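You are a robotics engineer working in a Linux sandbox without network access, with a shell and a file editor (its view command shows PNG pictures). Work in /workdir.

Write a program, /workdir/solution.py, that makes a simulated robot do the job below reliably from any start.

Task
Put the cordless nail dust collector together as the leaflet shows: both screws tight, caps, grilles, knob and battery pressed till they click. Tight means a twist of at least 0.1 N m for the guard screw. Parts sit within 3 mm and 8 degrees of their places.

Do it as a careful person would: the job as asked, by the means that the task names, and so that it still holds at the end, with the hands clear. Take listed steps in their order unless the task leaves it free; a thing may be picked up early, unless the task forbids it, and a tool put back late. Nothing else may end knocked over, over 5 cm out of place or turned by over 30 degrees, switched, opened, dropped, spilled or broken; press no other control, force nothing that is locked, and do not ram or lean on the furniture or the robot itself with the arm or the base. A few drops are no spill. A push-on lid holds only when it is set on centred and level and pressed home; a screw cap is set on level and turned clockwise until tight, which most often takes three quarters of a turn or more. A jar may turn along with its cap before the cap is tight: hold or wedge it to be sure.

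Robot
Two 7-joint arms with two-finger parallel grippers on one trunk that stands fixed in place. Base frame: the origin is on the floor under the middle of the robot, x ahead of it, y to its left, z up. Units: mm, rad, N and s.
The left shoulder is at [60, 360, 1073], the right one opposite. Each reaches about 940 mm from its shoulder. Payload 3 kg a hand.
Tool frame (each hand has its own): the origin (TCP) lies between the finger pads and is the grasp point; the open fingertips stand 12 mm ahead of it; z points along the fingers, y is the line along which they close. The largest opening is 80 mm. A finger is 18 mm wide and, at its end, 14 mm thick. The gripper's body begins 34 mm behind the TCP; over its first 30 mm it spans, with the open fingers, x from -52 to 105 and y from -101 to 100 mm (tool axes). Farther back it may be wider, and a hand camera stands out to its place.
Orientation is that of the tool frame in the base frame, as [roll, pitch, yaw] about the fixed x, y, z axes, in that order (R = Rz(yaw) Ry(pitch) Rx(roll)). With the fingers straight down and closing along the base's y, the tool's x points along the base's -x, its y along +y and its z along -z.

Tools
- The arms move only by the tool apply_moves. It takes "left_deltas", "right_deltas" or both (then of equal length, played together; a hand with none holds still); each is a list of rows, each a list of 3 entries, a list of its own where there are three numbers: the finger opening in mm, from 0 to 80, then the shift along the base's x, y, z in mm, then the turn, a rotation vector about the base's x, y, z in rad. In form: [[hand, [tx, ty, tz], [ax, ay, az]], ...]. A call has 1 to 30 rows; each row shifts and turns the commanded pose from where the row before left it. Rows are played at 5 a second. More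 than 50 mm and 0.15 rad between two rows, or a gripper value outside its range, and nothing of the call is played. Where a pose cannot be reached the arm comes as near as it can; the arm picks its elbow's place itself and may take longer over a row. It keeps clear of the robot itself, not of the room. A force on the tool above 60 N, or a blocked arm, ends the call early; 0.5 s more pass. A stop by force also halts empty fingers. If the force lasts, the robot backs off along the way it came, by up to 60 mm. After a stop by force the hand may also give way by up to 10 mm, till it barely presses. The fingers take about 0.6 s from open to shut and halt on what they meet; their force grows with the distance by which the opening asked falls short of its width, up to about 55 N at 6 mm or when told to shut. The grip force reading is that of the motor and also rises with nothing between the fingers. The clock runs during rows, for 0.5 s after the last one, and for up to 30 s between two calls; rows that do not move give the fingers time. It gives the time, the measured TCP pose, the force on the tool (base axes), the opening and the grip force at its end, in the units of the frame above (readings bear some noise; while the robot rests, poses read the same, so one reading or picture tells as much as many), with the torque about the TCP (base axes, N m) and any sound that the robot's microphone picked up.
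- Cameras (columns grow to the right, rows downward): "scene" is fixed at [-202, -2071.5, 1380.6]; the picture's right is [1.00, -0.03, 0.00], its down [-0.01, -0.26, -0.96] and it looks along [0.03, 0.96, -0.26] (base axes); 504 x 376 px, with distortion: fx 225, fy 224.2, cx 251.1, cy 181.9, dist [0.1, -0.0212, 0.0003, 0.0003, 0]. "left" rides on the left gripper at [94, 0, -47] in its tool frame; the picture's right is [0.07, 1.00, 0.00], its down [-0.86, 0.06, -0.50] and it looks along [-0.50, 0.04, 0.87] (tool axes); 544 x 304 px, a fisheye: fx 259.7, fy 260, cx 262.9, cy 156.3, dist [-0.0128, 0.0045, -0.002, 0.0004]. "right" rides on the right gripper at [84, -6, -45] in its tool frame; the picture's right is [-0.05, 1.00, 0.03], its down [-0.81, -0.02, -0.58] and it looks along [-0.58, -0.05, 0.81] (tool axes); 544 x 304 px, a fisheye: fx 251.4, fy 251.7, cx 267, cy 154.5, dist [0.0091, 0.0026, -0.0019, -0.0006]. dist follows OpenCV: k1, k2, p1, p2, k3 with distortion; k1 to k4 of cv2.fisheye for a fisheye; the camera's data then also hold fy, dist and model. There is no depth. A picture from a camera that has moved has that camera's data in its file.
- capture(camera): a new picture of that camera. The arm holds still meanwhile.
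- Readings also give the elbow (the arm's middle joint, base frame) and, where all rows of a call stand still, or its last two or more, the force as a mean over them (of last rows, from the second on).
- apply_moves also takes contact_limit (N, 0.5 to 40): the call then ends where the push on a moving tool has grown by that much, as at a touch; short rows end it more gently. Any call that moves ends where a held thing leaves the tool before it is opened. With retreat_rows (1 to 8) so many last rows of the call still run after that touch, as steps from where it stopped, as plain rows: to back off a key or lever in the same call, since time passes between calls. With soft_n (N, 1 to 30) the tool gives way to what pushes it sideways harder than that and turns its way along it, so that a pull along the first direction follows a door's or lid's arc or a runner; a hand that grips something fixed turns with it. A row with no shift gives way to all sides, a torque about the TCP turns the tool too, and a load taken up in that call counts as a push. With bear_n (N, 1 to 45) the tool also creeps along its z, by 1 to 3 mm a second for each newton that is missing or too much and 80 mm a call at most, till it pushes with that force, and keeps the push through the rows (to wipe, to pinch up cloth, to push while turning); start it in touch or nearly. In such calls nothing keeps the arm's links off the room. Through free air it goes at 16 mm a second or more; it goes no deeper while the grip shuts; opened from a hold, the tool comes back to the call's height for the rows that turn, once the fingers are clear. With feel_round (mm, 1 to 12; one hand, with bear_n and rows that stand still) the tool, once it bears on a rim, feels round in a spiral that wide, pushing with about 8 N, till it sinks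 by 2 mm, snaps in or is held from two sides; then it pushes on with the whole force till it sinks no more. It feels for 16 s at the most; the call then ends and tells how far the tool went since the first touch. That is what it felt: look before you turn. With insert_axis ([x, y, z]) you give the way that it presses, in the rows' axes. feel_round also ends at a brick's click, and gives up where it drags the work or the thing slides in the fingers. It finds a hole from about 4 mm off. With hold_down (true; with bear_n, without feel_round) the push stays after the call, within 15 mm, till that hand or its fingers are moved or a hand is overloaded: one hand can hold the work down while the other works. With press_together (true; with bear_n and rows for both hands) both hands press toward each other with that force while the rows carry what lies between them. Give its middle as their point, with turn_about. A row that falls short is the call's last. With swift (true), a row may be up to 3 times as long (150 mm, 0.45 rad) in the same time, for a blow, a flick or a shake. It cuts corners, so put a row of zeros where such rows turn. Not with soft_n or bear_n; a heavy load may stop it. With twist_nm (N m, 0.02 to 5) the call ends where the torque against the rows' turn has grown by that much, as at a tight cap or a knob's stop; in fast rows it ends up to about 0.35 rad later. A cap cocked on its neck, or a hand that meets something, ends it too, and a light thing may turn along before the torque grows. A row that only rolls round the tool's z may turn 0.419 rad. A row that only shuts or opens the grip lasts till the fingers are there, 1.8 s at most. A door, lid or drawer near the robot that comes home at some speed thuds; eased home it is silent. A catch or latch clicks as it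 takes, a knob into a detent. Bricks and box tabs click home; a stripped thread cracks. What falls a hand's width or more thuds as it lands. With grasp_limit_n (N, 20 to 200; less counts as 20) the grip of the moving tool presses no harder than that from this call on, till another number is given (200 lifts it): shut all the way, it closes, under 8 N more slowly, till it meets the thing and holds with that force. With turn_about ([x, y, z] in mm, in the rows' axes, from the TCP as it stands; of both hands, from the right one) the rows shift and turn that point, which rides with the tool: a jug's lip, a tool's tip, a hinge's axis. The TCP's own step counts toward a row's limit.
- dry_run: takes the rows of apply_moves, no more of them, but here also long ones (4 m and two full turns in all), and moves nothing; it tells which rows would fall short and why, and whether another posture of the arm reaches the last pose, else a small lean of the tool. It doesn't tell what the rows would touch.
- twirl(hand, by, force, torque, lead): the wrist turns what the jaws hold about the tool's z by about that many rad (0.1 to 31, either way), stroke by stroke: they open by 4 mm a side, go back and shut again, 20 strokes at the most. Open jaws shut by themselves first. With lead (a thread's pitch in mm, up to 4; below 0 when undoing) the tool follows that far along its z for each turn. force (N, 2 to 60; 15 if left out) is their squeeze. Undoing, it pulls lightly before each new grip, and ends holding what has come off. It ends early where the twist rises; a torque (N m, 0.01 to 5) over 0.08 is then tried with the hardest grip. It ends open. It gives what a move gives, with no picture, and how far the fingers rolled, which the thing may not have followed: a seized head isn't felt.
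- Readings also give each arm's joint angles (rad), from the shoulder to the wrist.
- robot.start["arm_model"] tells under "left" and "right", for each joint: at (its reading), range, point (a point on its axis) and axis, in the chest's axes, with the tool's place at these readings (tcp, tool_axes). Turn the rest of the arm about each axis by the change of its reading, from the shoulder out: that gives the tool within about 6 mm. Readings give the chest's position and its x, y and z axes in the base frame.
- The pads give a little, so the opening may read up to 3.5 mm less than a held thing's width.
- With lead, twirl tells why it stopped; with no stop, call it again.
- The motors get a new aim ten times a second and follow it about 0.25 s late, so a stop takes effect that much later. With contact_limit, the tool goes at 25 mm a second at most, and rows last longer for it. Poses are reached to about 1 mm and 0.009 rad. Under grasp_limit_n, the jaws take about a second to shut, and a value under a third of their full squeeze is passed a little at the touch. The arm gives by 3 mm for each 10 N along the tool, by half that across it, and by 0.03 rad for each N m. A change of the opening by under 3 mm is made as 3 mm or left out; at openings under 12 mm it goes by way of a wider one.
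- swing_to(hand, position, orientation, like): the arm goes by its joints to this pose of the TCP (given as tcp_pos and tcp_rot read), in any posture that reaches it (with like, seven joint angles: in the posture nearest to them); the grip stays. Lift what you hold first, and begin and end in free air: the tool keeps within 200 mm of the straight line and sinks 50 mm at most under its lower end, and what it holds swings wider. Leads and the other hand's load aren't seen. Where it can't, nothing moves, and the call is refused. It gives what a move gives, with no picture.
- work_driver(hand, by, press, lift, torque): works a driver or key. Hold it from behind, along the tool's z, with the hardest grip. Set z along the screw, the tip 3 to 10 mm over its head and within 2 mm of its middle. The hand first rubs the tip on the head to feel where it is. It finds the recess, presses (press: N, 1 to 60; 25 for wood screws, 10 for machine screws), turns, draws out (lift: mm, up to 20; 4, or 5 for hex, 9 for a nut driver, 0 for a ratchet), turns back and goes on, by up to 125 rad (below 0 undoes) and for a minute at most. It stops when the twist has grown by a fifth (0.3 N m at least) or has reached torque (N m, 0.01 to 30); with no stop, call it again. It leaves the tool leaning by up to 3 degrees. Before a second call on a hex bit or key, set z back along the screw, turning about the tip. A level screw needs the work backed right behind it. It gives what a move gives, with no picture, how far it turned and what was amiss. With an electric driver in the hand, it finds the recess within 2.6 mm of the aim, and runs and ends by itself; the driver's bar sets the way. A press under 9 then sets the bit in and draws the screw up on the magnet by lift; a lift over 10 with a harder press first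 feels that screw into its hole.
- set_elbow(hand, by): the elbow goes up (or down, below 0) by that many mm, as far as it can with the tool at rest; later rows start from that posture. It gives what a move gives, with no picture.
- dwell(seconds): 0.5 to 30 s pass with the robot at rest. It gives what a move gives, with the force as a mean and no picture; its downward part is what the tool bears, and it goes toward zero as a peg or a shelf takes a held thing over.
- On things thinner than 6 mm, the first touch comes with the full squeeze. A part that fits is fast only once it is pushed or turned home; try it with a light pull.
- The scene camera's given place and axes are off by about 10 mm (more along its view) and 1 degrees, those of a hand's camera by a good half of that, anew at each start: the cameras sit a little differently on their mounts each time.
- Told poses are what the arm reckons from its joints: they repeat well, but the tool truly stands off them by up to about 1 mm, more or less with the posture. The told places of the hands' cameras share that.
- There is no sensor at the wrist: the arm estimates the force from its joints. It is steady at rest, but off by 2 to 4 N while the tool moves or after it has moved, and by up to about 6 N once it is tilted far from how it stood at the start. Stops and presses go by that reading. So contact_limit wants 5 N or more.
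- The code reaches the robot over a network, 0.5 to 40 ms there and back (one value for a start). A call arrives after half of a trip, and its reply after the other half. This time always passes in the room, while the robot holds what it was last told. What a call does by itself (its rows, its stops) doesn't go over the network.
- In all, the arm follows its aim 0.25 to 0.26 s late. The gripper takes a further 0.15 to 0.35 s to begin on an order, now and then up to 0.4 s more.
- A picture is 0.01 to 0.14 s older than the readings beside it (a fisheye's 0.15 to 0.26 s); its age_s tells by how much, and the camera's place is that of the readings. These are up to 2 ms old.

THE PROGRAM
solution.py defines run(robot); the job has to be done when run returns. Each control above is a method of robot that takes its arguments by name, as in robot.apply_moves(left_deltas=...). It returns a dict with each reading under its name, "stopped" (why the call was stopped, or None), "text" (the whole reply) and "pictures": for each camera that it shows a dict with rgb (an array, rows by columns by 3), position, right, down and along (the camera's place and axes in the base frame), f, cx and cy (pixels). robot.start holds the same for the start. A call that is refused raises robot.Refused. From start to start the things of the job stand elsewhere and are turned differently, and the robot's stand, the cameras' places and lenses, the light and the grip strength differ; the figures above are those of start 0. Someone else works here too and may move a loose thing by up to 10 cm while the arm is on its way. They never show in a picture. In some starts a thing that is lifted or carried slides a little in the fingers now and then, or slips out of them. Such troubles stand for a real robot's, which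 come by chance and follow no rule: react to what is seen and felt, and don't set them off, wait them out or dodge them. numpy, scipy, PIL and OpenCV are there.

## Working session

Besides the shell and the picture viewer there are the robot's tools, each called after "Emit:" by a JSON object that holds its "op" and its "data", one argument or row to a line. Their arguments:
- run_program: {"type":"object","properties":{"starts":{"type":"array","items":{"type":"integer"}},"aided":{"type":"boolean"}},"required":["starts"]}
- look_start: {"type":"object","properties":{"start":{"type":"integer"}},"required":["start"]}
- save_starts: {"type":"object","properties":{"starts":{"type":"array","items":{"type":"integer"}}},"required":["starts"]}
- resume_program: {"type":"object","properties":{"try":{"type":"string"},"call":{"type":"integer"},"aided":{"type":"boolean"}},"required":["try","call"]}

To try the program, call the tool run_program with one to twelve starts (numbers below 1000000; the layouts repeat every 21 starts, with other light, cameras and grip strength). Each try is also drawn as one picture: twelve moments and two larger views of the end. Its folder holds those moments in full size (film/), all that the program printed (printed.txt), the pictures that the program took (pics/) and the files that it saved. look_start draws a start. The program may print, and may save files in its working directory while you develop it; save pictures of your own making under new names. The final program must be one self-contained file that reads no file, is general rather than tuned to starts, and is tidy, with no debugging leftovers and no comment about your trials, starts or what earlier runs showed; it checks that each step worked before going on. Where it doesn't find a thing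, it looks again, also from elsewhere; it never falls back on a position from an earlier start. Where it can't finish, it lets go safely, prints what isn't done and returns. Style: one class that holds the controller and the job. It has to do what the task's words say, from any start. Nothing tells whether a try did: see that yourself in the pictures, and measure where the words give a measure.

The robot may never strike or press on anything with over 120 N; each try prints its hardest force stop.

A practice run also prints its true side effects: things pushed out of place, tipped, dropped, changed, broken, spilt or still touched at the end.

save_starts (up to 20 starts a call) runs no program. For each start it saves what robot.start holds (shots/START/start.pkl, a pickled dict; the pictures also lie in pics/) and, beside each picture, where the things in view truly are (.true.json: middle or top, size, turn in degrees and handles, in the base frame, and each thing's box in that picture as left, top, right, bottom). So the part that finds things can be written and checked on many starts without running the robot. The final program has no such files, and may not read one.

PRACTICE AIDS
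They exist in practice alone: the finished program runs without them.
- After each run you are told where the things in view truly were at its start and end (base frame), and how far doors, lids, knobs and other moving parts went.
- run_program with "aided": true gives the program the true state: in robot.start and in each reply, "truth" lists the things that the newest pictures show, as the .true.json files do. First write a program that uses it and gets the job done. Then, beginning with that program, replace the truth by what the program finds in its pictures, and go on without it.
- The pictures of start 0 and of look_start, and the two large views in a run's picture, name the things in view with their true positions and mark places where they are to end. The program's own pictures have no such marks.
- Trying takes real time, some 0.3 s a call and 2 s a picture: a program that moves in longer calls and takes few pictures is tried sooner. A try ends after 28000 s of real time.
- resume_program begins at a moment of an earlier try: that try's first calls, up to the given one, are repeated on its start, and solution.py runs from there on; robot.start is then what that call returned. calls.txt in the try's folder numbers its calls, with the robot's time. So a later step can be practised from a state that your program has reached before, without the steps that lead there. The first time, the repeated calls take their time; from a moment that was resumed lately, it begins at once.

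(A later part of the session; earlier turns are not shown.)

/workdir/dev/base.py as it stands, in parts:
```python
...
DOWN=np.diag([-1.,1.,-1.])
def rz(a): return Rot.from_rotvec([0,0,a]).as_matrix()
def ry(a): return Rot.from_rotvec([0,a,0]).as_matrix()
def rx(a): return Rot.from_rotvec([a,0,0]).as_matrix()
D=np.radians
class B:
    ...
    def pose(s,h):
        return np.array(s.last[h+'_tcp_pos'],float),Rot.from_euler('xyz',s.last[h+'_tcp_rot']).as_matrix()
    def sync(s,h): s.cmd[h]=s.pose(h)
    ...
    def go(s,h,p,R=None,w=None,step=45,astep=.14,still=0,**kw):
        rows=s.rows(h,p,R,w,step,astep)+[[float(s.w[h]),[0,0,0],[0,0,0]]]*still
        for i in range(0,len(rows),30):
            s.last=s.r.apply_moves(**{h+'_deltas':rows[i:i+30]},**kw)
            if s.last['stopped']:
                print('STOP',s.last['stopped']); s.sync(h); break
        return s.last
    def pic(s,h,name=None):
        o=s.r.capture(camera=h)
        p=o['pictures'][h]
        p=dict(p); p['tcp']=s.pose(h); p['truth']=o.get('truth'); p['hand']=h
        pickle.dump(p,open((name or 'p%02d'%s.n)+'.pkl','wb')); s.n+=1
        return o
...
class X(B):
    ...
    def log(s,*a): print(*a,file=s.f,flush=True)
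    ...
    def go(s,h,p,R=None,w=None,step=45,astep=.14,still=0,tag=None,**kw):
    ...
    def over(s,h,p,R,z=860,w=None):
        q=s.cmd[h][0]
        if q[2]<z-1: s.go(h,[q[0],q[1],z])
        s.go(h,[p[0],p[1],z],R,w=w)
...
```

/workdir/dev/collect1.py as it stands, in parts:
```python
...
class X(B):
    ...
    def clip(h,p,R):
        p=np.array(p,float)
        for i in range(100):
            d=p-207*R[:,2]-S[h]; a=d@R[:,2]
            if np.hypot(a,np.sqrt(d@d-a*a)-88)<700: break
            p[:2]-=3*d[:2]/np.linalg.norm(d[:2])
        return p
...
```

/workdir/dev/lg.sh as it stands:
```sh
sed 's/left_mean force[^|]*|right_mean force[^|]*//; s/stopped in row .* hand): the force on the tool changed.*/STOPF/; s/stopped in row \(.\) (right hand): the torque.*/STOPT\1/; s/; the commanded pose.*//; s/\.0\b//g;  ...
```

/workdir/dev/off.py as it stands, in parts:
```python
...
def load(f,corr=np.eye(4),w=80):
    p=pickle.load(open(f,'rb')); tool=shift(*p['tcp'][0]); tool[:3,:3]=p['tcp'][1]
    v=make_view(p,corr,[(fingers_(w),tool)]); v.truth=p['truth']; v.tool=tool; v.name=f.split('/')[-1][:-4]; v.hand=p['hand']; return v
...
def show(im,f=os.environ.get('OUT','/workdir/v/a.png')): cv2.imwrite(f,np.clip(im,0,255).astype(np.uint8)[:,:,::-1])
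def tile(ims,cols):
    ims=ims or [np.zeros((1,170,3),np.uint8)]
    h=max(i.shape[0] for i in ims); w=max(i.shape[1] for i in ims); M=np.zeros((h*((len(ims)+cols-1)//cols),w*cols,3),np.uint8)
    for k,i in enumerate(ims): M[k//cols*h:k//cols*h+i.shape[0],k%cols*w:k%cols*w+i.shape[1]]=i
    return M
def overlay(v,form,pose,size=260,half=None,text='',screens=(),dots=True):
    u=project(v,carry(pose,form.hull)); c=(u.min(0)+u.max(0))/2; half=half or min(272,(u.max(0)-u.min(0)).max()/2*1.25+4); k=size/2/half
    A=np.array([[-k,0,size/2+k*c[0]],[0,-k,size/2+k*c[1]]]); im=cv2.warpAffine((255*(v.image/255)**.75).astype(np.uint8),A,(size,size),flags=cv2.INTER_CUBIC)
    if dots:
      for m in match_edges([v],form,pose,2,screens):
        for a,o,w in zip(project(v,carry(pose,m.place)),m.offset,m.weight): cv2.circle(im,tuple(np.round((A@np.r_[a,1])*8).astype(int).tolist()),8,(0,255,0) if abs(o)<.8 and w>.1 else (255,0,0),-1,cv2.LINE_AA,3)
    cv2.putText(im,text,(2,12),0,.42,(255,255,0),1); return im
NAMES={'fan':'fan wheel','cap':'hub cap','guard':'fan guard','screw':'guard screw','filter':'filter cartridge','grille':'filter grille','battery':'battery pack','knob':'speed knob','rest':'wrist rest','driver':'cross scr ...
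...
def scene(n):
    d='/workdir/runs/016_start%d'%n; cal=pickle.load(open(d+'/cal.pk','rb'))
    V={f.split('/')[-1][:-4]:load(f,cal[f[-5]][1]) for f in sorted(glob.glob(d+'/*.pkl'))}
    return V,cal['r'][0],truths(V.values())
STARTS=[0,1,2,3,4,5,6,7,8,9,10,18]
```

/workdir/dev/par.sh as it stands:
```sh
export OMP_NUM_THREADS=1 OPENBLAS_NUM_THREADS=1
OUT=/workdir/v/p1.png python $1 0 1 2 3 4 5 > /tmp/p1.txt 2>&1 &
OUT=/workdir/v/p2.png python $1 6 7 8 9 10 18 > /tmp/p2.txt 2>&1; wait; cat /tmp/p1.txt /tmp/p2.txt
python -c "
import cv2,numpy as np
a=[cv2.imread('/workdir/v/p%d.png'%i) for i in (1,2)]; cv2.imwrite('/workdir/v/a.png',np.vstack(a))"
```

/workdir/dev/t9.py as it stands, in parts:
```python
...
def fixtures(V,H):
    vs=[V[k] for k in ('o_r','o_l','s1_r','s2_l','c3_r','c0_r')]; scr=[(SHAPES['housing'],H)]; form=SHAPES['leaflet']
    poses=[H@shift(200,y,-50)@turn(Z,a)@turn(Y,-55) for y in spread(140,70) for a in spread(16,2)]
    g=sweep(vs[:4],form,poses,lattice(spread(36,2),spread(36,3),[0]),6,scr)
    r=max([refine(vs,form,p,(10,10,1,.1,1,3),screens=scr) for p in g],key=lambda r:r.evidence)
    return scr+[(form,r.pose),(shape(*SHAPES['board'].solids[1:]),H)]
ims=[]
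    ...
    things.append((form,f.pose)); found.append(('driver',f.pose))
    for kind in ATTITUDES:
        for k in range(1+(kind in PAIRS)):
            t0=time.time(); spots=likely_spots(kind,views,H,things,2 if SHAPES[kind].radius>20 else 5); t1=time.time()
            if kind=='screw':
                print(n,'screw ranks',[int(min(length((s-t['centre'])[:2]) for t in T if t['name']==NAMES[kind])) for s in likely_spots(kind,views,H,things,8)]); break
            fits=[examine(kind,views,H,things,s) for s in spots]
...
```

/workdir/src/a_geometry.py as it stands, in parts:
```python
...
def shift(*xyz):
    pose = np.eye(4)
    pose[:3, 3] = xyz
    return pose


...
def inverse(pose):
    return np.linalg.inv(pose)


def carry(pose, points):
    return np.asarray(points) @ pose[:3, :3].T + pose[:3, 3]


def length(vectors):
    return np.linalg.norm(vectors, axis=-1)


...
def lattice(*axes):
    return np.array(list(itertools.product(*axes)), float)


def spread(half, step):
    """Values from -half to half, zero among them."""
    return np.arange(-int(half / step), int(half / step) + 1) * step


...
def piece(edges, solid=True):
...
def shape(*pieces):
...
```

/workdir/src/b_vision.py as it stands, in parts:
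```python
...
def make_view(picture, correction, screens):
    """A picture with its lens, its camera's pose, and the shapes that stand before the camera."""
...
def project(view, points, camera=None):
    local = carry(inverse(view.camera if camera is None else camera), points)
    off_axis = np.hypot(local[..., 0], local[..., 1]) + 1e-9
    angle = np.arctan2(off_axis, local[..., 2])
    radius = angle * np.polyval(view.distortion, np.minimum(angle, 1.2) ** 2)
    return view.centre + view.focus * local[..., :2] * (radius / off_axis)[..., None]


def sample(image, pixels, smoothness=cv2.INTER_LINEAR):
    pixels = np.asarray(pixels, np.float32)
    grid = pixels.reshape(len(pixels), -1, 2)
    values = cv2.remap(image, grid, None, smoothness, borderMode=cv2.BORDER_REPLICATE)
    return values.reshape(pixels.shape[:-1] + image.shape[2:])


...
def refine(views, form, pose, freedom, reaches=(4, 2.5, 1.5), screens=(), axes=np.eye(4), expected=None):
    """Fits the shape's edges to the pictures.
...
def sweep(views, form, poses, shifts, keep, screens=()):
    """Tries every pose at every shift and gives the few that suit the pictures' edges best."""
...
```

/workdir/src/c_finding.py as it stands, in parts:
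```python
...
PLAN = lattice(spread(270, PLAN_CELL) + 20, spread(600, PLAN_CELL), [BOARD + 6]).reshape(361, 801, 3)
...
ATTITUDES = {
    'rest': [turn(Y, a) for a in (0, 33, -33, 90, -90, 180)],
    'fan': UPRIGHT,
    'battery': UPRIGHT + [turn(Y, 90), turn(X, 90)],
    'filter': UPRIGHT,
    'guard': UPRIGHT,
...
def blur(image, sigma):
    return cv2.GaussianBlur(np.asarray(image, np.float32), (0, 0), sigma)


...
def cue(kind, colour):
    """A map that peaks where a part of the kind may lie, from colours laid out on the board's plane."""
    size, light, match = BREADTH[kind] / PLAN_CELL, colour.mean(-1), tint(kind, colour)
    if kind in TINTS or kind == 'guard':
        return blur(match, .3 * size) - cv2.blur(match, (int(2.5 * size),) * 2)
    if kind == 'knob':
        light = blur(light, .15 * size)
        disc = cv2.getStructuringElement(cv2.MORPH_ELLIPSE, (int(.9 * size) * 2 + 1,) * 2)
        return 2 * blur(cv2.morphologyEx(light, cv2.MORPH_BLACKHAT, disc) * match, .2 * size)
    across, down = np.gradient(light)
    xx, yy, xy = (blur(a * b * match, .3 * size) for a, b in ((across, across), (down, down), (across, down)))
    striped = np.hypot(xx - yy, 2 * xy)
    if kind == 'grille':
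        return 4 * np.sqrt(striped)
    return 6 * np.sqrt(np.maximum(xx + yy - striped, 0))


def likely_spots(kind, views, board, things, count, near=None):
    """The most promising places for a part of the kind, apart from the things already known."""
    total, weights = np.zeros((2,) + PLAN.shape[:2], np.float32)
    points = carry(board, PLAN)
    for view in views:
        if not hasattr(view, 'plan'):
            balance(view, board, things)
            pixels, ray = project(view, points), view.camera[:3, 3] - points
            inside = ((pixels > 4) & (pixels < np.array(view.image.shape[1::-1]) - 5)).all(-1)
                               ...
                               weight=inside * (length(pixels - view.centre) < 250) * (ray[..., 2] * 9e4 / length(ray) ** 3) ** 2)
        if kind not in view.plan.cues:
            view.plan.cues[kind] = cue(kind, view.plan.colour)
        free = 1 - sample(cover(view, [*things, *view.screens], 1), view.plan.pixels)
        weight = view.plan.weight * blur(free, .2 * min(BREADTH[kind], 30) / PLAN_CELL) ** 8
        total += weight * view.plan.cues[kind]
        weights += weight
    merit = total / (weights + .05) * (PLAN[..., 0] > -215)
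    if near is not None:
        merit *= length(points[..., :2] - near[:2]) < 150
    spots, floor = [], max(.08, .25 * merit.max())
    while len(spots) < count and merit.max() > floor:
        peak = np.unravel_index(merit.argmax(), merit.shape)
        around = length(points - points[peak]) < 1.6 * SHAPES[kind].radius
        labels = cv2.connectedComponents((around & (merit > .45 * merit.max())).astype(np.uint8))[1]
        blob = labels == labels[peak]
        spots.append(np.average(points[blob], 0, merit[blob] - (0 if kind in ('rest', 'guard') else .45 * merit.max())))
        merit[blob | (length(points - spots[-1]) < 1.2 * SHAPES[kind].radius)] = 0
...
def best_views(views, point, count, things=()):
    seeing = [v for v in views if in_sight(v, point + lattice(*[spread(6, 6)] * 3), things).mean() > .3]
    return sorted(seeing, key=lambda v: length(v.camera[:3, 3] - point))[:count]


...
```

View /workdir/v/a.png

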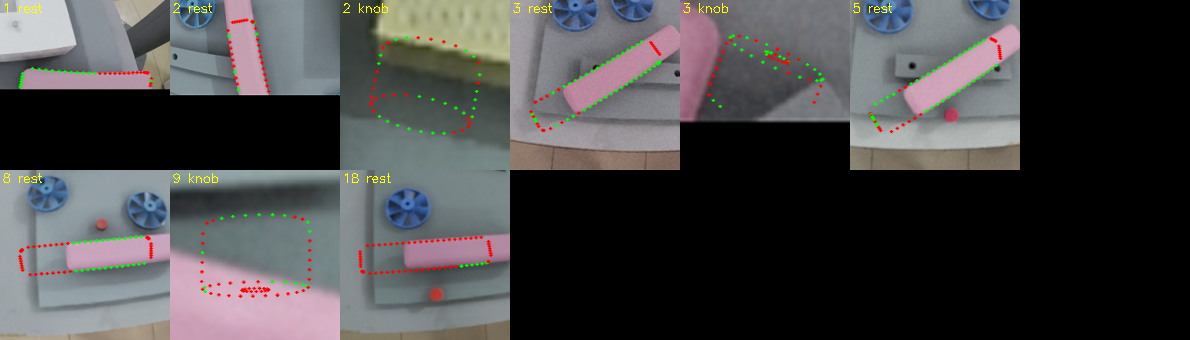

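```bash
cd /workdir && python - <<'E'
s=open('src/c_finding.py').read()
a=s.index("    if kind == 'knob':\n        light"); b=s.index("def likely_spots")
s=s[:a]+'''    across, down = np.gradient(light)
    grain = (across + 1j * down) ** 2 * match
    if kind == 'knob':
        grain /= np.abs(grain) + 4e-4
        offsets = lattice(spread(13, 1), spread(13, 1)).reshape(27, 27, 2) @ (1, 1j)
        ring = np.exp(2j * np.angle(offsets) - (np.abs(offsets) - size / 2) ** 2 / 2) / (8 * size)
        roundness = cv2.filter2D(grain.real, -1, ring.real) + cv2.filter2D(grain.imag, -1, ring.imag)
        return blur(cv2.dilate(np.maximum(roundness, 0) ** 2, np.ones((5, 5), np.uint8)), 1.5) * match
    striped = np.hypot(blur(grain.real, .3 * size), blur(grain.imag, .3 * size))
    if kind == 'grille':
        return 4 * np.sqrt(striped)
    glints = cv2.morphologyEx(light, cv2.MORPH_TOPHAT, cv2.getStructuringElement(cv2.MORPH_ELLIPSE, (9, 9)))
    return 6 * np.sqrt(np.sqrt(np.maximum(blur(np.abs(grain), .3 * size) - 1.1 * striped, 0)) * blur(glints, .3 * size))


'''+s[b:]
s=s.replace("    if near is not None:\n        merit","    global MERIT; MERIT=merit.copy()\n    if near is not None:\n        merit")
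open('src/c_finding.py','w').write(s)
s=open('dev/t9.py').read()
s=s.replace("return scr+[(form,r.pose),(shape(*SHAPES['board'].solids[1:]),H)]","return scr+[(form,r.pose)]").replace("    for kind in ATTITUDES:\n","    for kind in ATTITUDES:\n        if kind=='cap': things.append((shape(*SHAPES['board'].solids[1:]),H))\n")
s=s.replace("print(n,'screw ranks',[int(min(length((s-t['centre'])[:2]) for t in T if t['name']==NAMES[kind])) for s in likely_spots(kind,views,H,things,8)]); break","break")
open('dev/t9.py','w').write(s)
E
cat > dev/t12.py <<'E'
exec(open('/workdir/dev/off.py').read())
ims=[]
for n in map(int,sys.argv[1:]):
    V,H,T=scene(n); found,leaf=pickle.load(open('runs/016_start%d/found.pk'%n,'rb')); views=list(V.values())
    things=[(SHAPES['housing'],H),(SHAPES['leaflet'],leaf),(shape(*SHAPES['board'].solids[1:]),H)]+[(SHAPES[k],p) for k,p in found]
    S=likely_spots('screw',views,H,things,7); out=''
    for s in S:
        i=((carry(inverse(H),s)-PLAN[0,0])/1.5).round().astype(int); m=MERIT[i[0]-2:i[0]+3,i[1]-2:i[1]+3].max(); ok=min(length((s-t['centre'])[:2]) for t in T if t['name']==NAMES['screw'])<9
        out+=' %d%s'%(100*m,'*'*int(ok))
        if out.count('*')<2 and not ok:
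            v=best_views(views,s,1,things[:1])[0]; ims.append(overlay(v,shape(box(0,0,1,1,-1,1)),shift(*s),100,half=22*255/length(v.camera[:3,3]-s),text='%d %d'%(n,100*m),dots=False))
    for t in T:
        if t['name']==NAMES['screw'] and min(length((s-t['centre'])[:2]) for s in S)>9: out+=' MISS'+str(carry(inverse(H),t['centre']).round())
    print(n,out)
show(tile(ims,10))
E
sh dev/par.sh dev/t9.py; sh dev/par.sh dev/t12.py
```

```text
1 rest 0 [72.] [0.58] 0.95 [-0.7 -2.  -0.7] tilt 17/0 0.8 1.0
5 rest 0 [142. -17.] [0.9  0.21] 0.98 [-0.6 -1.2 -2. ] tilt 9/0 0.9 2.0
0  107* 88* 60 54 54 54 39
1  127* 64 52 75* 46 39 38 MISS[-191.  -20.  -50.]
2  90* 52* 44 36 34 33 30
3  132* 82* 50 40 38 37 36
4  75* 68 64* 46 45 38 36
5  109* 77* 42* 28
6  91* 71* 55 54 42 40 34
7  118* 79* 51 53 43 41 39
8  77* 76* 65 59 53 39 26
9  92* 52 48 48* 46 41 31
10  79* 70 55* 52 45 40 39
18  64* 49 41 34 33 33 30 MISS[ 176. -275.  -50.]
```

View /workdir/v/a.png

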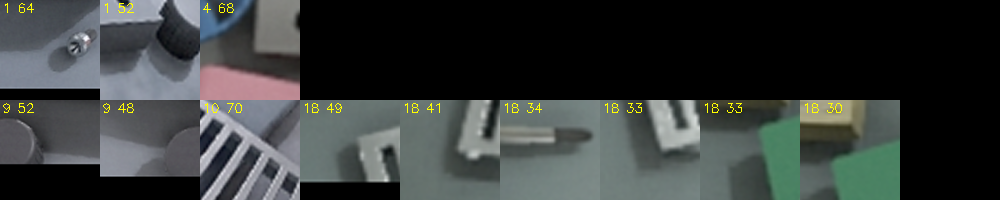

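```bash
cd /workdir && cp dev/base.py solution.py; cat >> solution.py <<'E'
def run(robot):
    b=X(robot)
    for cam,oth,s in (('left','right',1),('right','left',-1)):
        b.go(cam,[600,s*200,1050],DOWN); b.go(oth,[600,-s*200,1000],DOWN)
        b.go(cam,[600,s*110,1100],rz(D(-s*90))@ry(D(-50))@DOWN)
        for k,a in enumerate((0,90,180)):
            b.go(oth,[600,-s*110,950],rz(D(s*a))@DOWN,still=1); b.pic(cam,'%s%d'%(oth,k)); pickle.dump(b.pose(oth),open('%s%d.pk'%(oth,k),'wb'))
        b.go(oth,None,rz(D(s*90))@DOWN)
E
```

```text
(no output)
```

Emit:
{"op": "run_program", "data": {
  "starts": [2],
  "aided": true
}}

```text
start 2: the program ran to its end; ended at 36 s after 20 calls; force stops 0; side effects: none; picture: runs/025_start2/film.png
truly, at the start (base frame, mm): fan guard middle [912.0, 234.0, 745.0], turned 89.0 degrees; fan wheel middle [752.0, 214.0, 742.0], turned -79.0 degrees; filter cartridge middle [805.0, -314.0, 742.0], turned 156.0 degrees; fan wheel middle [593.0, 6.0, 742.0], turned -178.0 degrees; filter cartridge middle [790.0, -474.0, 742.0], turned 145.0 degrees; wrist rest middle [683.0, 131.0, 751.0], turned -172.0 degrees; hub cap middle [564.0, -121.0, 726.0], turned -45.0 degrees; guard screw middle [870.0, -424.0, 737.0], turned -136.0 degrees; filter grille middle [835.0, -567.0, 738.0], turned 40.0 degrees; hub cap middle [847.0, 227.0, 738.0], turned -51.0 degrees; guard screw middle [648.0, -272.0, 737.0], turned -160.0 degrees; filter grille middle [662.0, -511.0, 738.0], turned 46.0 degrees; speed knob middle [570.0, -257.0, 741.0], turned -154.0 degrees; battery pack middle [709.0, -409.0, 756.0], turned 40.0 degrees; dust collector housing middle [747.0, -127.0, 759.0], turned -96.0 degrees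; cross screwdriver middle [598.0, -403.0, 748.0], turned -96.0 degrees
truly, at the end (base frame, mm): fan guard middle [912.0, 234.0, 745.0], turned 89.0 degrees; fan wheel middle [752.0, 214.0, 742.0], turned -79.0 degrees; filter cartridge middle [805.0, -314.0, 742.0], turned 156.0 degrees; fan wheel middle [593.0, 6.0, 742.0], turned -178.0 degrees; filter cartridge middle [790.0, -474.0, 742.0], turned 145.0 degrees; wrist rest middle [683.0, 131.0, 751.0], turned -172.0 degrees; hub cap middle [564.0, -121.0, 726.0], turned -45.0 degrees; filter grille middle [835.0, -567.0, 738.0], turned 40.0 degrees; hub cap middle [847.0, 227.0, 738.0], turned -51.0 degrees; filter grille middle [662.0, -511.0, 738.0], turned 46.0 degrees; speed knob middle [570.0, -257.0, 741.0], turned -154.0 degrees; battery pack middle [709.0, -409.0, 756.0], turned 40.0 degrees; dust collector housing middle [747.0, -127.0, 759.0], turned -96.0 degrees; dust collector board middle [742.0, -126.0, 735.0], turned -96.0 degrees
```

```bash
cd /workdir && cat > dev/t13.py <<'E'
exec(open('/workdir/dev/off.py').read())
d=sorted(glob.glob('runs/*_start2/right0.pkl'))[-1][:-10]; cal=pickle.load(open('runs/016_start2/cal.pk','rb')); ims=[]
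for oth,c in (('right','l'),('left','r')):
  for k in range(3):
    v=load(d+'%s%d.pkl'%(oth,k),cal[c][1]); p,R=pickle.load(open(d+'%s%d.pk'%(oth,k),'rb')); tool=shift(*p); tool[:3,:3]=R
    g=lattice(np.arange(-270,30,.75),np.arange(-150,150,.75),[0]).reshape(400,400,3); g=g[...,[2,1,0]] if k==1 else g[...,[1,2,0]]
    im=np.ascontiguousarray(np.clip(sample(v.image,project(v,carry(tool,g)),cv2.INTER_CUBIC),0,255).astype(np.uint8))
    for a in range(-250,1,50):
        for b in range(-100,101,50): cv2.drawMarker(im,(int((b+150)/.75),int((a+270)/.75)),(255,0,0),0,7)
    if 'HAND' in globals():
        for s in HAND.solids:
            q=s.hull; e=carry(inverse(tool),v.camera[:3,3]); j=0 if k==1 else 1; q=e+(q-e)*(e[j]/(e[j]-q[:,j]))[:,None]
            cv2.polylines(im,[cv2.convexHull(np.c_[(q[:,1-j]+150)/.75,(q[:,2]+270)/.75].astype(np.int32))],True,(0,255,0))
    ims.append(im)
show(tile(ims,3))
E
python dev/t13.py
```

```text
(no output)
```

View /workdir/v/a.png

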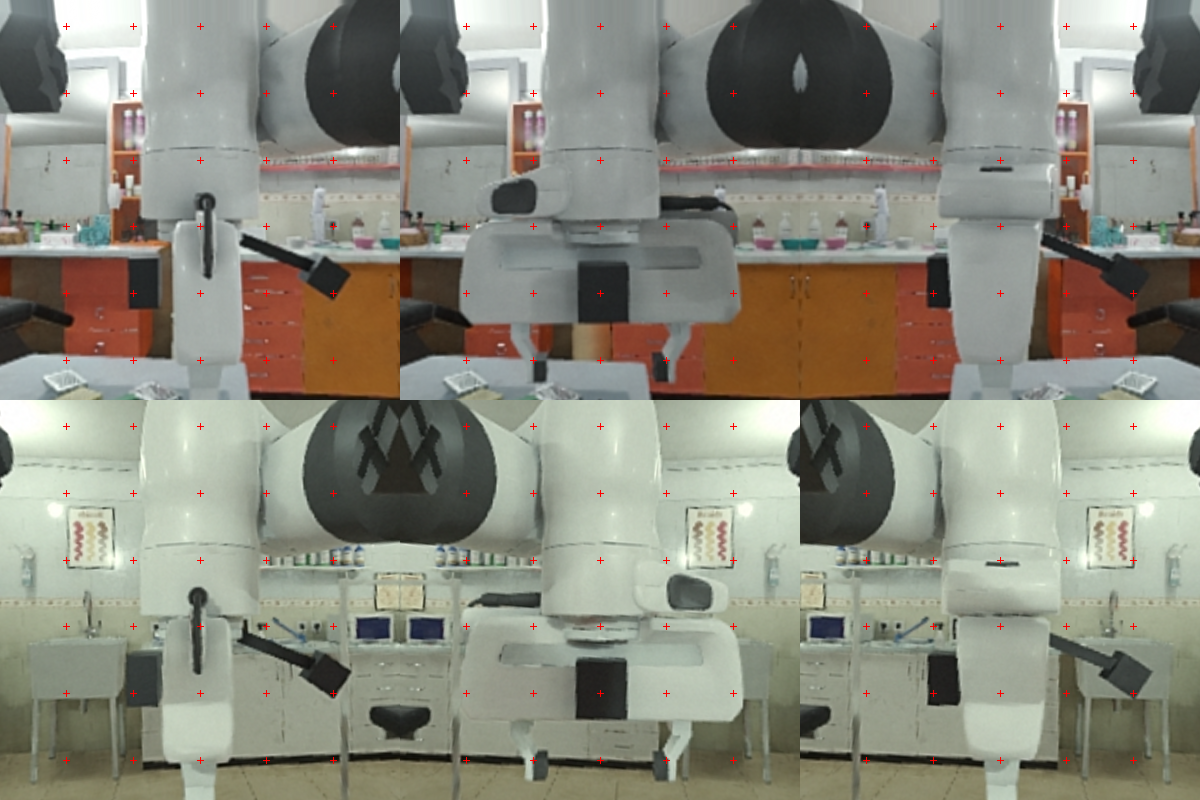

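```bash
cd /workdir && cat > dev/lst3.py <<'E'
import json,glob,pickle,numpy as np
for s in range(21):
    T={}
    L=[t for c in ['left','right','scene'] for t in json.load(open(f'shots/{s}/pics/000_{c}.true.json'))['things']]+[t for f in glob.glob(f'runs/016_start{s}/*.pkl') for t in pickle.load(open(f,'rb'))['truth']]
    for t in L:
        if not any(k[0]==t['name'] and np.linalg.norm(np.subtract(k[1],t['centre']))<9 for k in T): T[t['name'],tuple(t['centre'])]=t
    H=[t for t in T.values() if 'housing' in t['name']][0]; a=np.radians(H['yaw']+90); out=[]
    for t in T.values():
        c=np.array(t['centre']); r=np.hypot(c[0]-60,360-abs(c[1])); d=c-H['centre']
        if r>790 and 'dust' not in t['name']: out.append('%s r%d (%d,%d|%d)'%(t['name'].split()[1][:6],r,d[0]*np.cos(a)+d[1]*np.sin(a),-d[0]*np.sin(a)+d[1]*np.cos(a),t['yaw']))
    print(s,len([t for t in T.values() if 'dust' not in t['name']]),'; '.join(out))
E
python dev/lst3.py; cp dev/base.py solution.py; cat >> solution.py <<'E'
def run(robot):
    b=X(robot); H,RH=b.H(); h='right'; b.go('left',[480,450,1050],DOWN); b.log(H(0,0,0))
    for name,R,y in (('box',RH@rz(D(90))@ry(D(35))@DOWN,-165),('cam',RH@rz(D(-90))@ry(D(-20))@DOWN,-200),('body',RH@rx(D(-10))@DOWN,-175)):
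        b.over(h,H(-60,y,0),R,z=H(0,0,60)[2],w=10); b.go(h,H(-60,y,25)); b.go(h,H(-60,y,-28),contact_limit=6,tag=name)
    b.over(h,H(-60,y,0),R)
E
```

```text
0 15 guard r829 (93,308|-101); grille r790 (91,-446|-99)
1 15 guard r804 (148,309|-123); cartri r795 (132,-290|-129); cap r834 (131,117|-95); pack r805 (121,-124|-99)
2 15 guard r861 (126,376|89); screw r812 (153,-282|-136); grille r802 (133,-428|40); cap r798 (62,362|-51)
3 15 guard r801 (98,279|89); grille r847 (157,-398|-93); screw r844 (133,43|31)
4 15 guard r816 (114,329|-69); grille r795 (119,-386|163); knob r882 (145,98|137)
5 15 guard r804 (142,328|-177); cartri r795 (88,-205|-143); cartri r824 (112,-307|-143); grille r852 (120,-421|89); screw r847 (123,-45|-2)
6 15 cap r812 (115,30|-5); screw r868 (153,87|26)
7 15 screw r822 (126,-46|53)
8 15 cartri r850 (176,-283|8); grille r821 (136,-413|-146); knob r839 (115,5|-6)
9 15 cartri r805 (145,-297|149); grille r796 (108,-436|34)
10 15 guard r813 (131,318|-2); grille r820 (113,-398|105)
11 15 guard r874 (137,313|143); cap r805 (41,175|40)
12 15 guard r848 (153,332|104); cartri r825 (140,-299|-175); grille r793 (88,-430|120)
13 15 guard r803 (82,287|84); cartri r800 (133,-302|30); screw r830 (152,-404|41); pack r850 (130,27|101)
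14 15 guard r807 (105,286|94); cartri r807 (77,-209|-179); cartri r841 (108,-306|-69); grille r827 (82,-399|-152)
15 13 cartri r855 (118,-306|177); grille r871 (122,-418|-60); cap r853 (122,141|-89)
16 14 guard r798 (101,306|97); cartri r798 (106,-179|-68); grille r831 (159,-410|150); grille r795 (122,-297|-160)
17 15 guard r815 (85,399|106); wheel r825 (64,205|-95)
18 15 screw r816 (175,-273|42)
19 14 guard r844 (138,369|-62); pack r800 (129,-106|78)
20 14 guard r791 (116,315|-95); cartri r809 (104,-196|-84); knob r850 (126,-74|-24)
```

Emit:
{"op": "run_program", "data": {
  "starts": [7],
  "aided": true
}}

```text
start 7: the program ran to its end; ended at 24 s after 14 calls; force stops 0; side effects: none; picture: runs/026_start7/film.png
truly, at the start (base frame, mm): fan guard middle [829.0, 283.0, 742.0], turned 128.0 degrees; fan wheel middle [688.0, 317.0, 739.0], turned -173.0 degrees; filter cartridge middle [838.0, -253.0, 740.0], turned -109.0 degrees; fan wheel middle [707.0, 224.0, 739.0], turned 7.0 degrees; filter cartridge middle [812.0, -385.0, 740.0], turned -34.0 degrees; wrist rest middle [549.0, 248.0, 741.0], turned 101.0 degrees; hub cap middle [599.0, -27.0, 735.0], turned -106.0 degrees; guard screw middle [588.0, -90.0, 734.0], turned 50.0 degrees; filter grille middle [813.0, -481.0, 735.0], turned -85.0 degrees; hub cap middle [702.0, 88.0, 735.0], turned 120.0 degrees; filter grille middle [692.0, -457.0, 735.0], turned -8.0 degrees; speed knob middle [641.0, -392.0, 738.0], turned 106.0 degrees; battery pack middle [584.0, -210.0, 740.0], turned -180.0 degrees; cross screwdriver middle [602.0, -369.0, 745.0], turned -90.0 degrees; dust collector housing middle [723.0, -80.0, 756.0], turned -90.0 degrees; dust collector board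 middle [718.0, -80.0, 732.0], turned -90.0 degrees
truly, at the end (base frame, mm): fan guard middle [829.0, 283.0, 742.0], turned 128.0 degrees; fan wheel middle [688.0, 317.0, 739.0], turned -173.0 degrees; filter cartridge middle [838.0, -253.0, 740.0], turned -109.0 degrees; fan wheel middle [707.0, 224.0, 739.0], turned 7.0 degrees; filter cartridge middle [812.0, -385.0, 740.0], turned -34.0 degrees; wrist rest middle [549.0, 248.0, 741.0], turned 101.0 degrees; hub cap middle [599.0, -27.0, 735.0], turned -106.0 degrees; guard screw middle [588.0, -90.0, 734.0], turned 50.0 degrees; filter grille middle [813.0, -481.0, 735.0], turned -85.0 degrees; hub cap middle [702.0, 88.0, 735.0], turned 120.0 degrees; filter grille middle [692.0, -457.0, 735.0], turned -8.0 degrees; speed knob middle [641.0, -392.0, 738.0], turned 106.0 degrees; battery pack middle [584.0, -210.0, 740.0], turned -180.0 degrees; cross screwdriver middle [602.0, -369.0, 745.0], turned -90.0 degrees; dust collector housing middle [723.0, -80.0, 756.0], turned -90.0 degrees; dust collector board middle [718.0, -80.0, 732.0], turned -90.0 degrees
```

```bash
cd /workdir && sh dev/lg.sh $(ls -d runs/*_start7 | tail -1)/log.txt | cut -c1-200
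```

```text
[723. -80. 772.]
box t 8.3 [663.6, -244.6, 764.7] F [2, 0.6, 0] M -0.24 w 10.2 0 STOPF
STOP t 14.5 [663.4, -279.8, 832] F [1.4, -0.7, 0.1] M -0.16 w 10.2 0.1 right hand out of reach, approached as far as the arm can: row 23 (row 23: joint 7 at its end (1 is at the shoulder); short by 1 
cam t 17.5 [663, -277.9, 760.4] F [1.2, -0.4, 1.7] M -0.18 w 10.2 0 STOPF
STOP t 19.1 [662.8, -278.2, 832.2] F [1.7, 0.2, -0.2] M -0.22 w 10.2 0.1 right hand out of reach, approached as far as the arm can: row 1 (row 1: joint 7 at its end (1 is at the shoulder); short by 2 
body t 22.4 [663, -255.5, 760.4] F [1.8, 0, 1.7] M -0.19 w 10.2 0.1 STOPF
STOP t 24.2 [663.4, -255.5, 860] F [1.8, -0.5, 0.2] M -0.23 w 10.2 0 right hand out of reach, approached as far as the arm can: row 1 (row 1: joint 7 at its end (1 is at the shoulder); short by 0 mm a
```

```bash
cd /workdir
cp dev/base.py solution.py; cat >> solution.py <<'E'
def run(robot):
    b=X(robot); H,RH=b.H(); O=[0,0,0]
    for h,p,s in (('left',H(-110,290,-27),-1),('right',H(-45,-195,-25),1)):
        R=RH@rz(D(90*s))@DOWN; b.over(h,p,R,w=44); b.go(h,p+[0,0,30]); b.go(h,p,contact_limit=8,tag='down'); b.go(h,None,w=0,still=3,tag='grip')
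    for d in [-3]*4+[-17]*4+[20]*4:
        r=[[0,[d/4,0,0],O]]*4
        b.last=o=robot.apply_moves(left_deltas=r,right_deltas=r); b.log(d,o['left_tcp_pos'][0],o['right_tcp_pos'][0],o['left_ft_force'],o['right_ft_force'],o['stopped'])
        if o['stopped']: break
    for h in ('left','right'): b.go(h,None,w=44,still=3); b.sync(h); b.go(h,b.cmd[h][0]+[0,0,120])
    for yaw,pit in ((0,0),(-80,0),(0,0),(90,0),(180,0),(90,0),(0,0),(90,35),(0,0),(-80,-20),(0,0),(0,0)):
        o=b.go(h,[660,-260,860],rz(D(yaw))@ry(D(pit))@DOWN); b.log(yaw,pit,np.degrees(o[h+'_joint angles']).round().astype(int))
E
```

```text
(no output)
```

Emit:
{"op": "run_program", "data": {
  "starts": [1],
  "aided": true
}}

```text
start 1: the program ran to its end; ended at 69 s after 36 calls; force stops 0; side effects: dx screw1 on the floor; picture: runs/027_start1/film.png
truly, at the start (base frame, mm): fan guard middle [860.0, 271.0, 750.0], turned -123.0 degrees; fan wheel middle [556.0, 253.0, 747.0], turned 111.0 degrees; filter cartridge middle [757.0, -220.0, 748.0], turned -153.0 degrees; fan wheel middle [683.0, 238.0, 747.0], turned -47.0 degrees; filter cartridge middle [855.0, -329.0, 748.0], turned -129.0 degrees; wrist rest middle [607.0, 134.0, 755.0], turned -14.0 degrees; hub cap middle [846.0, 79.0, 743.0], turned -95.0 degrees; guard screw middle [602.0, -141.0, 743.0], turned -53.0 degrees; filter grille middle [824.0, -488.0, 742.0], turned -156.0 degrees; hub cap middle [692.0, 327.0, 743.0], turned 121.0 degrees; guard screw middle [525.0, -63.0, 730.0], turned -62.0 degrees; filter grille middle [700.0, -453.0, 744.0], turned 2.0 degrees; speed knob middle [668.0, -312.0, 746.0], turned -41.0 degrees; battery pack middle [841.0, -163.0, 748.0], turned -99.0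 degrees; dust collector housing middle [717.0, -41.0, 765.0], turned -89.0 degrees; dust collector board middle [712.0, -41.0, 740.0], turned -89.0 degrees
truly, at the end (base frame, mm): fan guard middle [855.0, 273.0, 750.0], turned -123.0 degrees; fan wheel middle [552.0, 242.0, 747.0], turned 128.0 degrees; filter cartridge middle [756.0, -219.0, 748.0], turned -153.0 degrees; fan wheel middle [678.0, 239.0, 747.0], turned -46.0 degrees; filter cartridge middle [855.0, -327.0, 748.0], turned -128.0 degrees; wrist rest middle [603.0, 134.0, 755.0], turned -13.0 degrees; hub cap middle [843.0, 81.0, 743.0], turned -95.0 degrees; guard screw middle [601.0, -141.0, 742.0], turned -12.0 degrees; filter grille middle [819.0, -499.0, 740.0], turned -163.0 degrees; hub cap middle [687.0, 328.0, 743.0], turned 122.0 degrees; guard screw middle [814.0, -321.0, 10.0], turned 78.0 degrees; filter grille middle [702.0, -452.0, 744.0], turned 2.0 degrees; speed knob middle [667.0, -311.0, 746.0], turned -41.0 degrees; battery pack middle [840.0, -161.0, 748.0], turned -98.0 degrees; cross screwdriver middle [600.0, -332.0, 754.0], turned -89.0 degrees; dust collector housing middle [714.0, -40.0, 765.0], turned -89.0 degrees
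```

```bash
cd /workdir && sh dev/lg.sh $(ls -d runs/*_start1 | tail -1)/log.txt | cut -c1-200
```

```text
down t 5.7 [601.8, 247.4, 757.9] F [-0.9, 0.6, 1.8] M -0.02 w 43.9 0.5 STOPF
grip t 7.4 [602.4, 247.2, 758.8] F [2.7, 0.4, 0.7] M -0.07 w 27.8 40 
down t 12.9 [675.1, -236.1, 755.3] F [-1, -1.9, 0.1] M -0.05 w 43.9 0.1 
grip t 14.7 [673.6, -236.2, 755.1] F [-5.1, -3.1, 3.6] M 0.39 w 24 39.4 
-3 602.3 673.6 [8.5, -0.7, 1] [5.2, -1.1, 0.3] None
-3 598.9 672 [7.8, -1.9, 0.7] [9.5, -1.4, 0.1] None
-3 593.5 667.7 [3.6, -2.8, 1.8] [7.1, -0.9, 0] None
-3 590.9 663.5 [6.5, -0.5, 3.5] [2.8, -1, 0] None
-17 574.3 647 [7.7, -0.1, 0.1] [7.1, -0.1, 0.5] None
-17 557.4 631.3 [3.7, -2.6, 3.5] [10.3, 0.8, 0.7] None
-17 541.3 613.3 [8.5, -1.4, 1] [3.8, 1.1, 2.3] None
-17 524.1 597.2 [6.7, -1.7, 2] [7.6, 1.1, 0.4] None
20 539.3 612.6 [-6.6, 0.2, 5.4] [-7, -1, 0.7] None
20 558.6 633.3 [-10.4, -0.3, 6.2] [-6.9, -0.1, 2.9] None
20 580.3 652.7 [-4.2, 1.3, 5] [-8.6, -0.9, 3.7] None
20 598.9 672.5 [-9, -1, 6.7] [-7.4, 0.9, 1.4] None
0 0 [ 11  27  -1 114   1  38   9]
-80 0 [ 25  29 -16 114  12  39  82]
0 0 [ 11  28  -1 114   1  39   9]
90 0 [ -6  29  15 114 -12  39 -73]
180 0 [ -21   32   32  113  -25   42 -155]
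90 0 [ -6  29  16 114 -12  39 -72]
0 0 [ 10  28   0 114   0  39  10]
90 35 [ 16  34   1 104 -39  61 -47]
0 0 [  9  28   0 114   0  38  10]
-80 -20 [ 42  32 -30 113  -7  40 101]
0 0 [ 10  28  -1 114   1  39   9]
0 0 [ 11  28  -1 114   1  39   9]
```

```bash
cd /workdir
grep -h "commanded pose" runs/027_start1/log.txt | head -1 | cut -c1-700; grep -h "out of reach" runs/026_start7/log.txt | head -1 | cut -c80-700
cat > dev/t14.py <<'E'
exec(open('/workdir/dev/off.py').read())
def pads(w,t=10,b=-8,e=12.7,x=9): return [shape(box(0,s*(w/2+t/2),x,t/2,b,e)) for s in BOTH]
ims=[]
for n in (1,8):
    V,H,T=scene(n)
    for k in ('c3_r','c2_l'):
        for f in pads(80): ims.append(overlay(V[k] if V[k].screens.clear() is None else 0,f,V[k].tool,300))
show(tile(ims,4))
E
python dev/t14.py
```

```text
down t 5.7 [601.8, 247.4, 757.9] F [-0.9, 0.6, 1.8] M -0.02 w 43.9 0.5 stopped in row 1 (left hand): the force on the tool changed by as much as was asked; the commanded pose now lies on the row's line, as far along as the tool got
hand out of reach, approached as far as the arm can: row 23 (row 23: joint 7 at its end (1 is at the shoulder); short by 1.0 mm and 0.087 rad)
```

View /workdir/v/a.png

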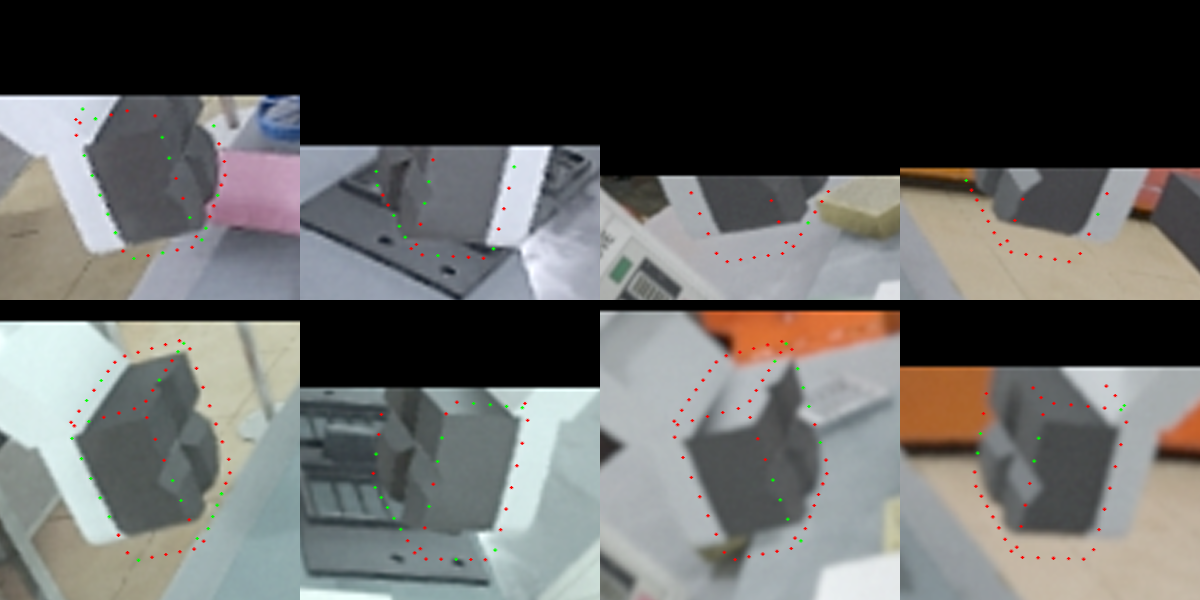

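```bash
cd /workdir && cat > dev/t15.py <<'E'
exec(open('/workdir/dev/off.py').read())
A=[]
for f in glob.glob('shots/*/start.pkl'):
    s=pickle.load(open(f,'rb'))
    for h in('left','right'):
        tool=shift(*s[h+'_tcp_pos']); tool[:3,:3]=Rotation.from_euler('xyz',s[h+'_tcp_rot']).as_matrix(); v=make_view(s['pictures'][h],np.eye(4),[]); c=inverse(tool)@v.told
        A.append([*c[:3,3],np.degrees(np.arctan2(-c[0,2],c[2,2])),project(v,carry(tool,[[0,0,10]]))[0,1],v.focus[0]])
A=np.array(A); print(np.percentile(A,[0,10,50,90,100],axis=0))
def face(w,t,b,e,x): 
    E=[]
    for s in BOTH:
        for y in np.linspace(1.5,t-1,8): E+=[np.r_[x,s*(w/2+y),e,Y,X,X,0],np.r_[x,s*(w/2+y),b,Y,X,X,0],np.r_[-x,s*(w/2+y*.6),b,Y,X,X,0]]
        for z in np.linspace(b+1,e-1,10): E+=[np.r_[x,s*(w/2+t),z,Z,X,X,0]]
        for z in (b+1,b+2.5,b+4,e-1,e-2.5,e-4): E+=[np.r_[-x,s*w/2,z,Z,X,X,0]]
    return shape(piece(E))
VV=[]
for n in STARTS:
    V,H,T=scene(n)
    for h in 'lr':
        vs=[V[k+'_'+h] for k in('c2','c3','s1')]; VV.append(vs)
        for v in vs: v.screens=[]; v.camera=inverse(v.tool)@v.camera
for dims in ((10,-9,9,9),(9.5,-9,9,9),(10,-8.5,8.5,8.5),(9.5,-8.5,8.5,8.5),(9,-8.5,8.5,8.5)):
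    f=face(80,*dims); R=[]
    for vs in VV:
        g=sweep(vs,f,[np.eye(4)],lattice(*[spread(5,.7)]*3),1)[0]; r=refine(vs,f,g,(9,9,9,.01,.01,.01)); R.append([*r.pose[:3,3],r.share])
    R=np.array(R); print(dims,np.median(R,0),np.median(abs(R-np.median(R,0)),0)*1.48)
E
python dev/t15.py
```

```text
[[ 82.9   -6.67 -47.2   29.19 235.67 241.5 ]
 [ 84.18  -4.26 -46.59  29.75 247.73 249.66]
 [ 88.95  -0.22 -43.8   33.61 265.15 259.6 ]
 [ 93.56   4.79 -40.87  38.08 287.63 273.88]
 [ 94.49   6.36 -40.08  39.28 307.38 283.6 ]]
(10, -9, 9, 9) [-1.25  0.22  2.14  0.51] [0.78 0.45 1.38 0.04]
(9.5, -9, 9, 9) [-0.41  0.25  1.59  0.55] [0.88 0.4  1.44 0.05]
(10, -8.5, 8.5, 8.5) [-0.72  0.24  2.58  0.58] [0.81 0.43 1.59 0.05]
(9.5, -8.5, 8.5, 8.5) [0.01 0.26 1.95 0.61] [0.81 0.42 1.63 0.09]
(9, -8.5, 8.5, 8.5) [0.65 0.29 1.77 0.58] [0.73 0.45 1.34 0.07]
```

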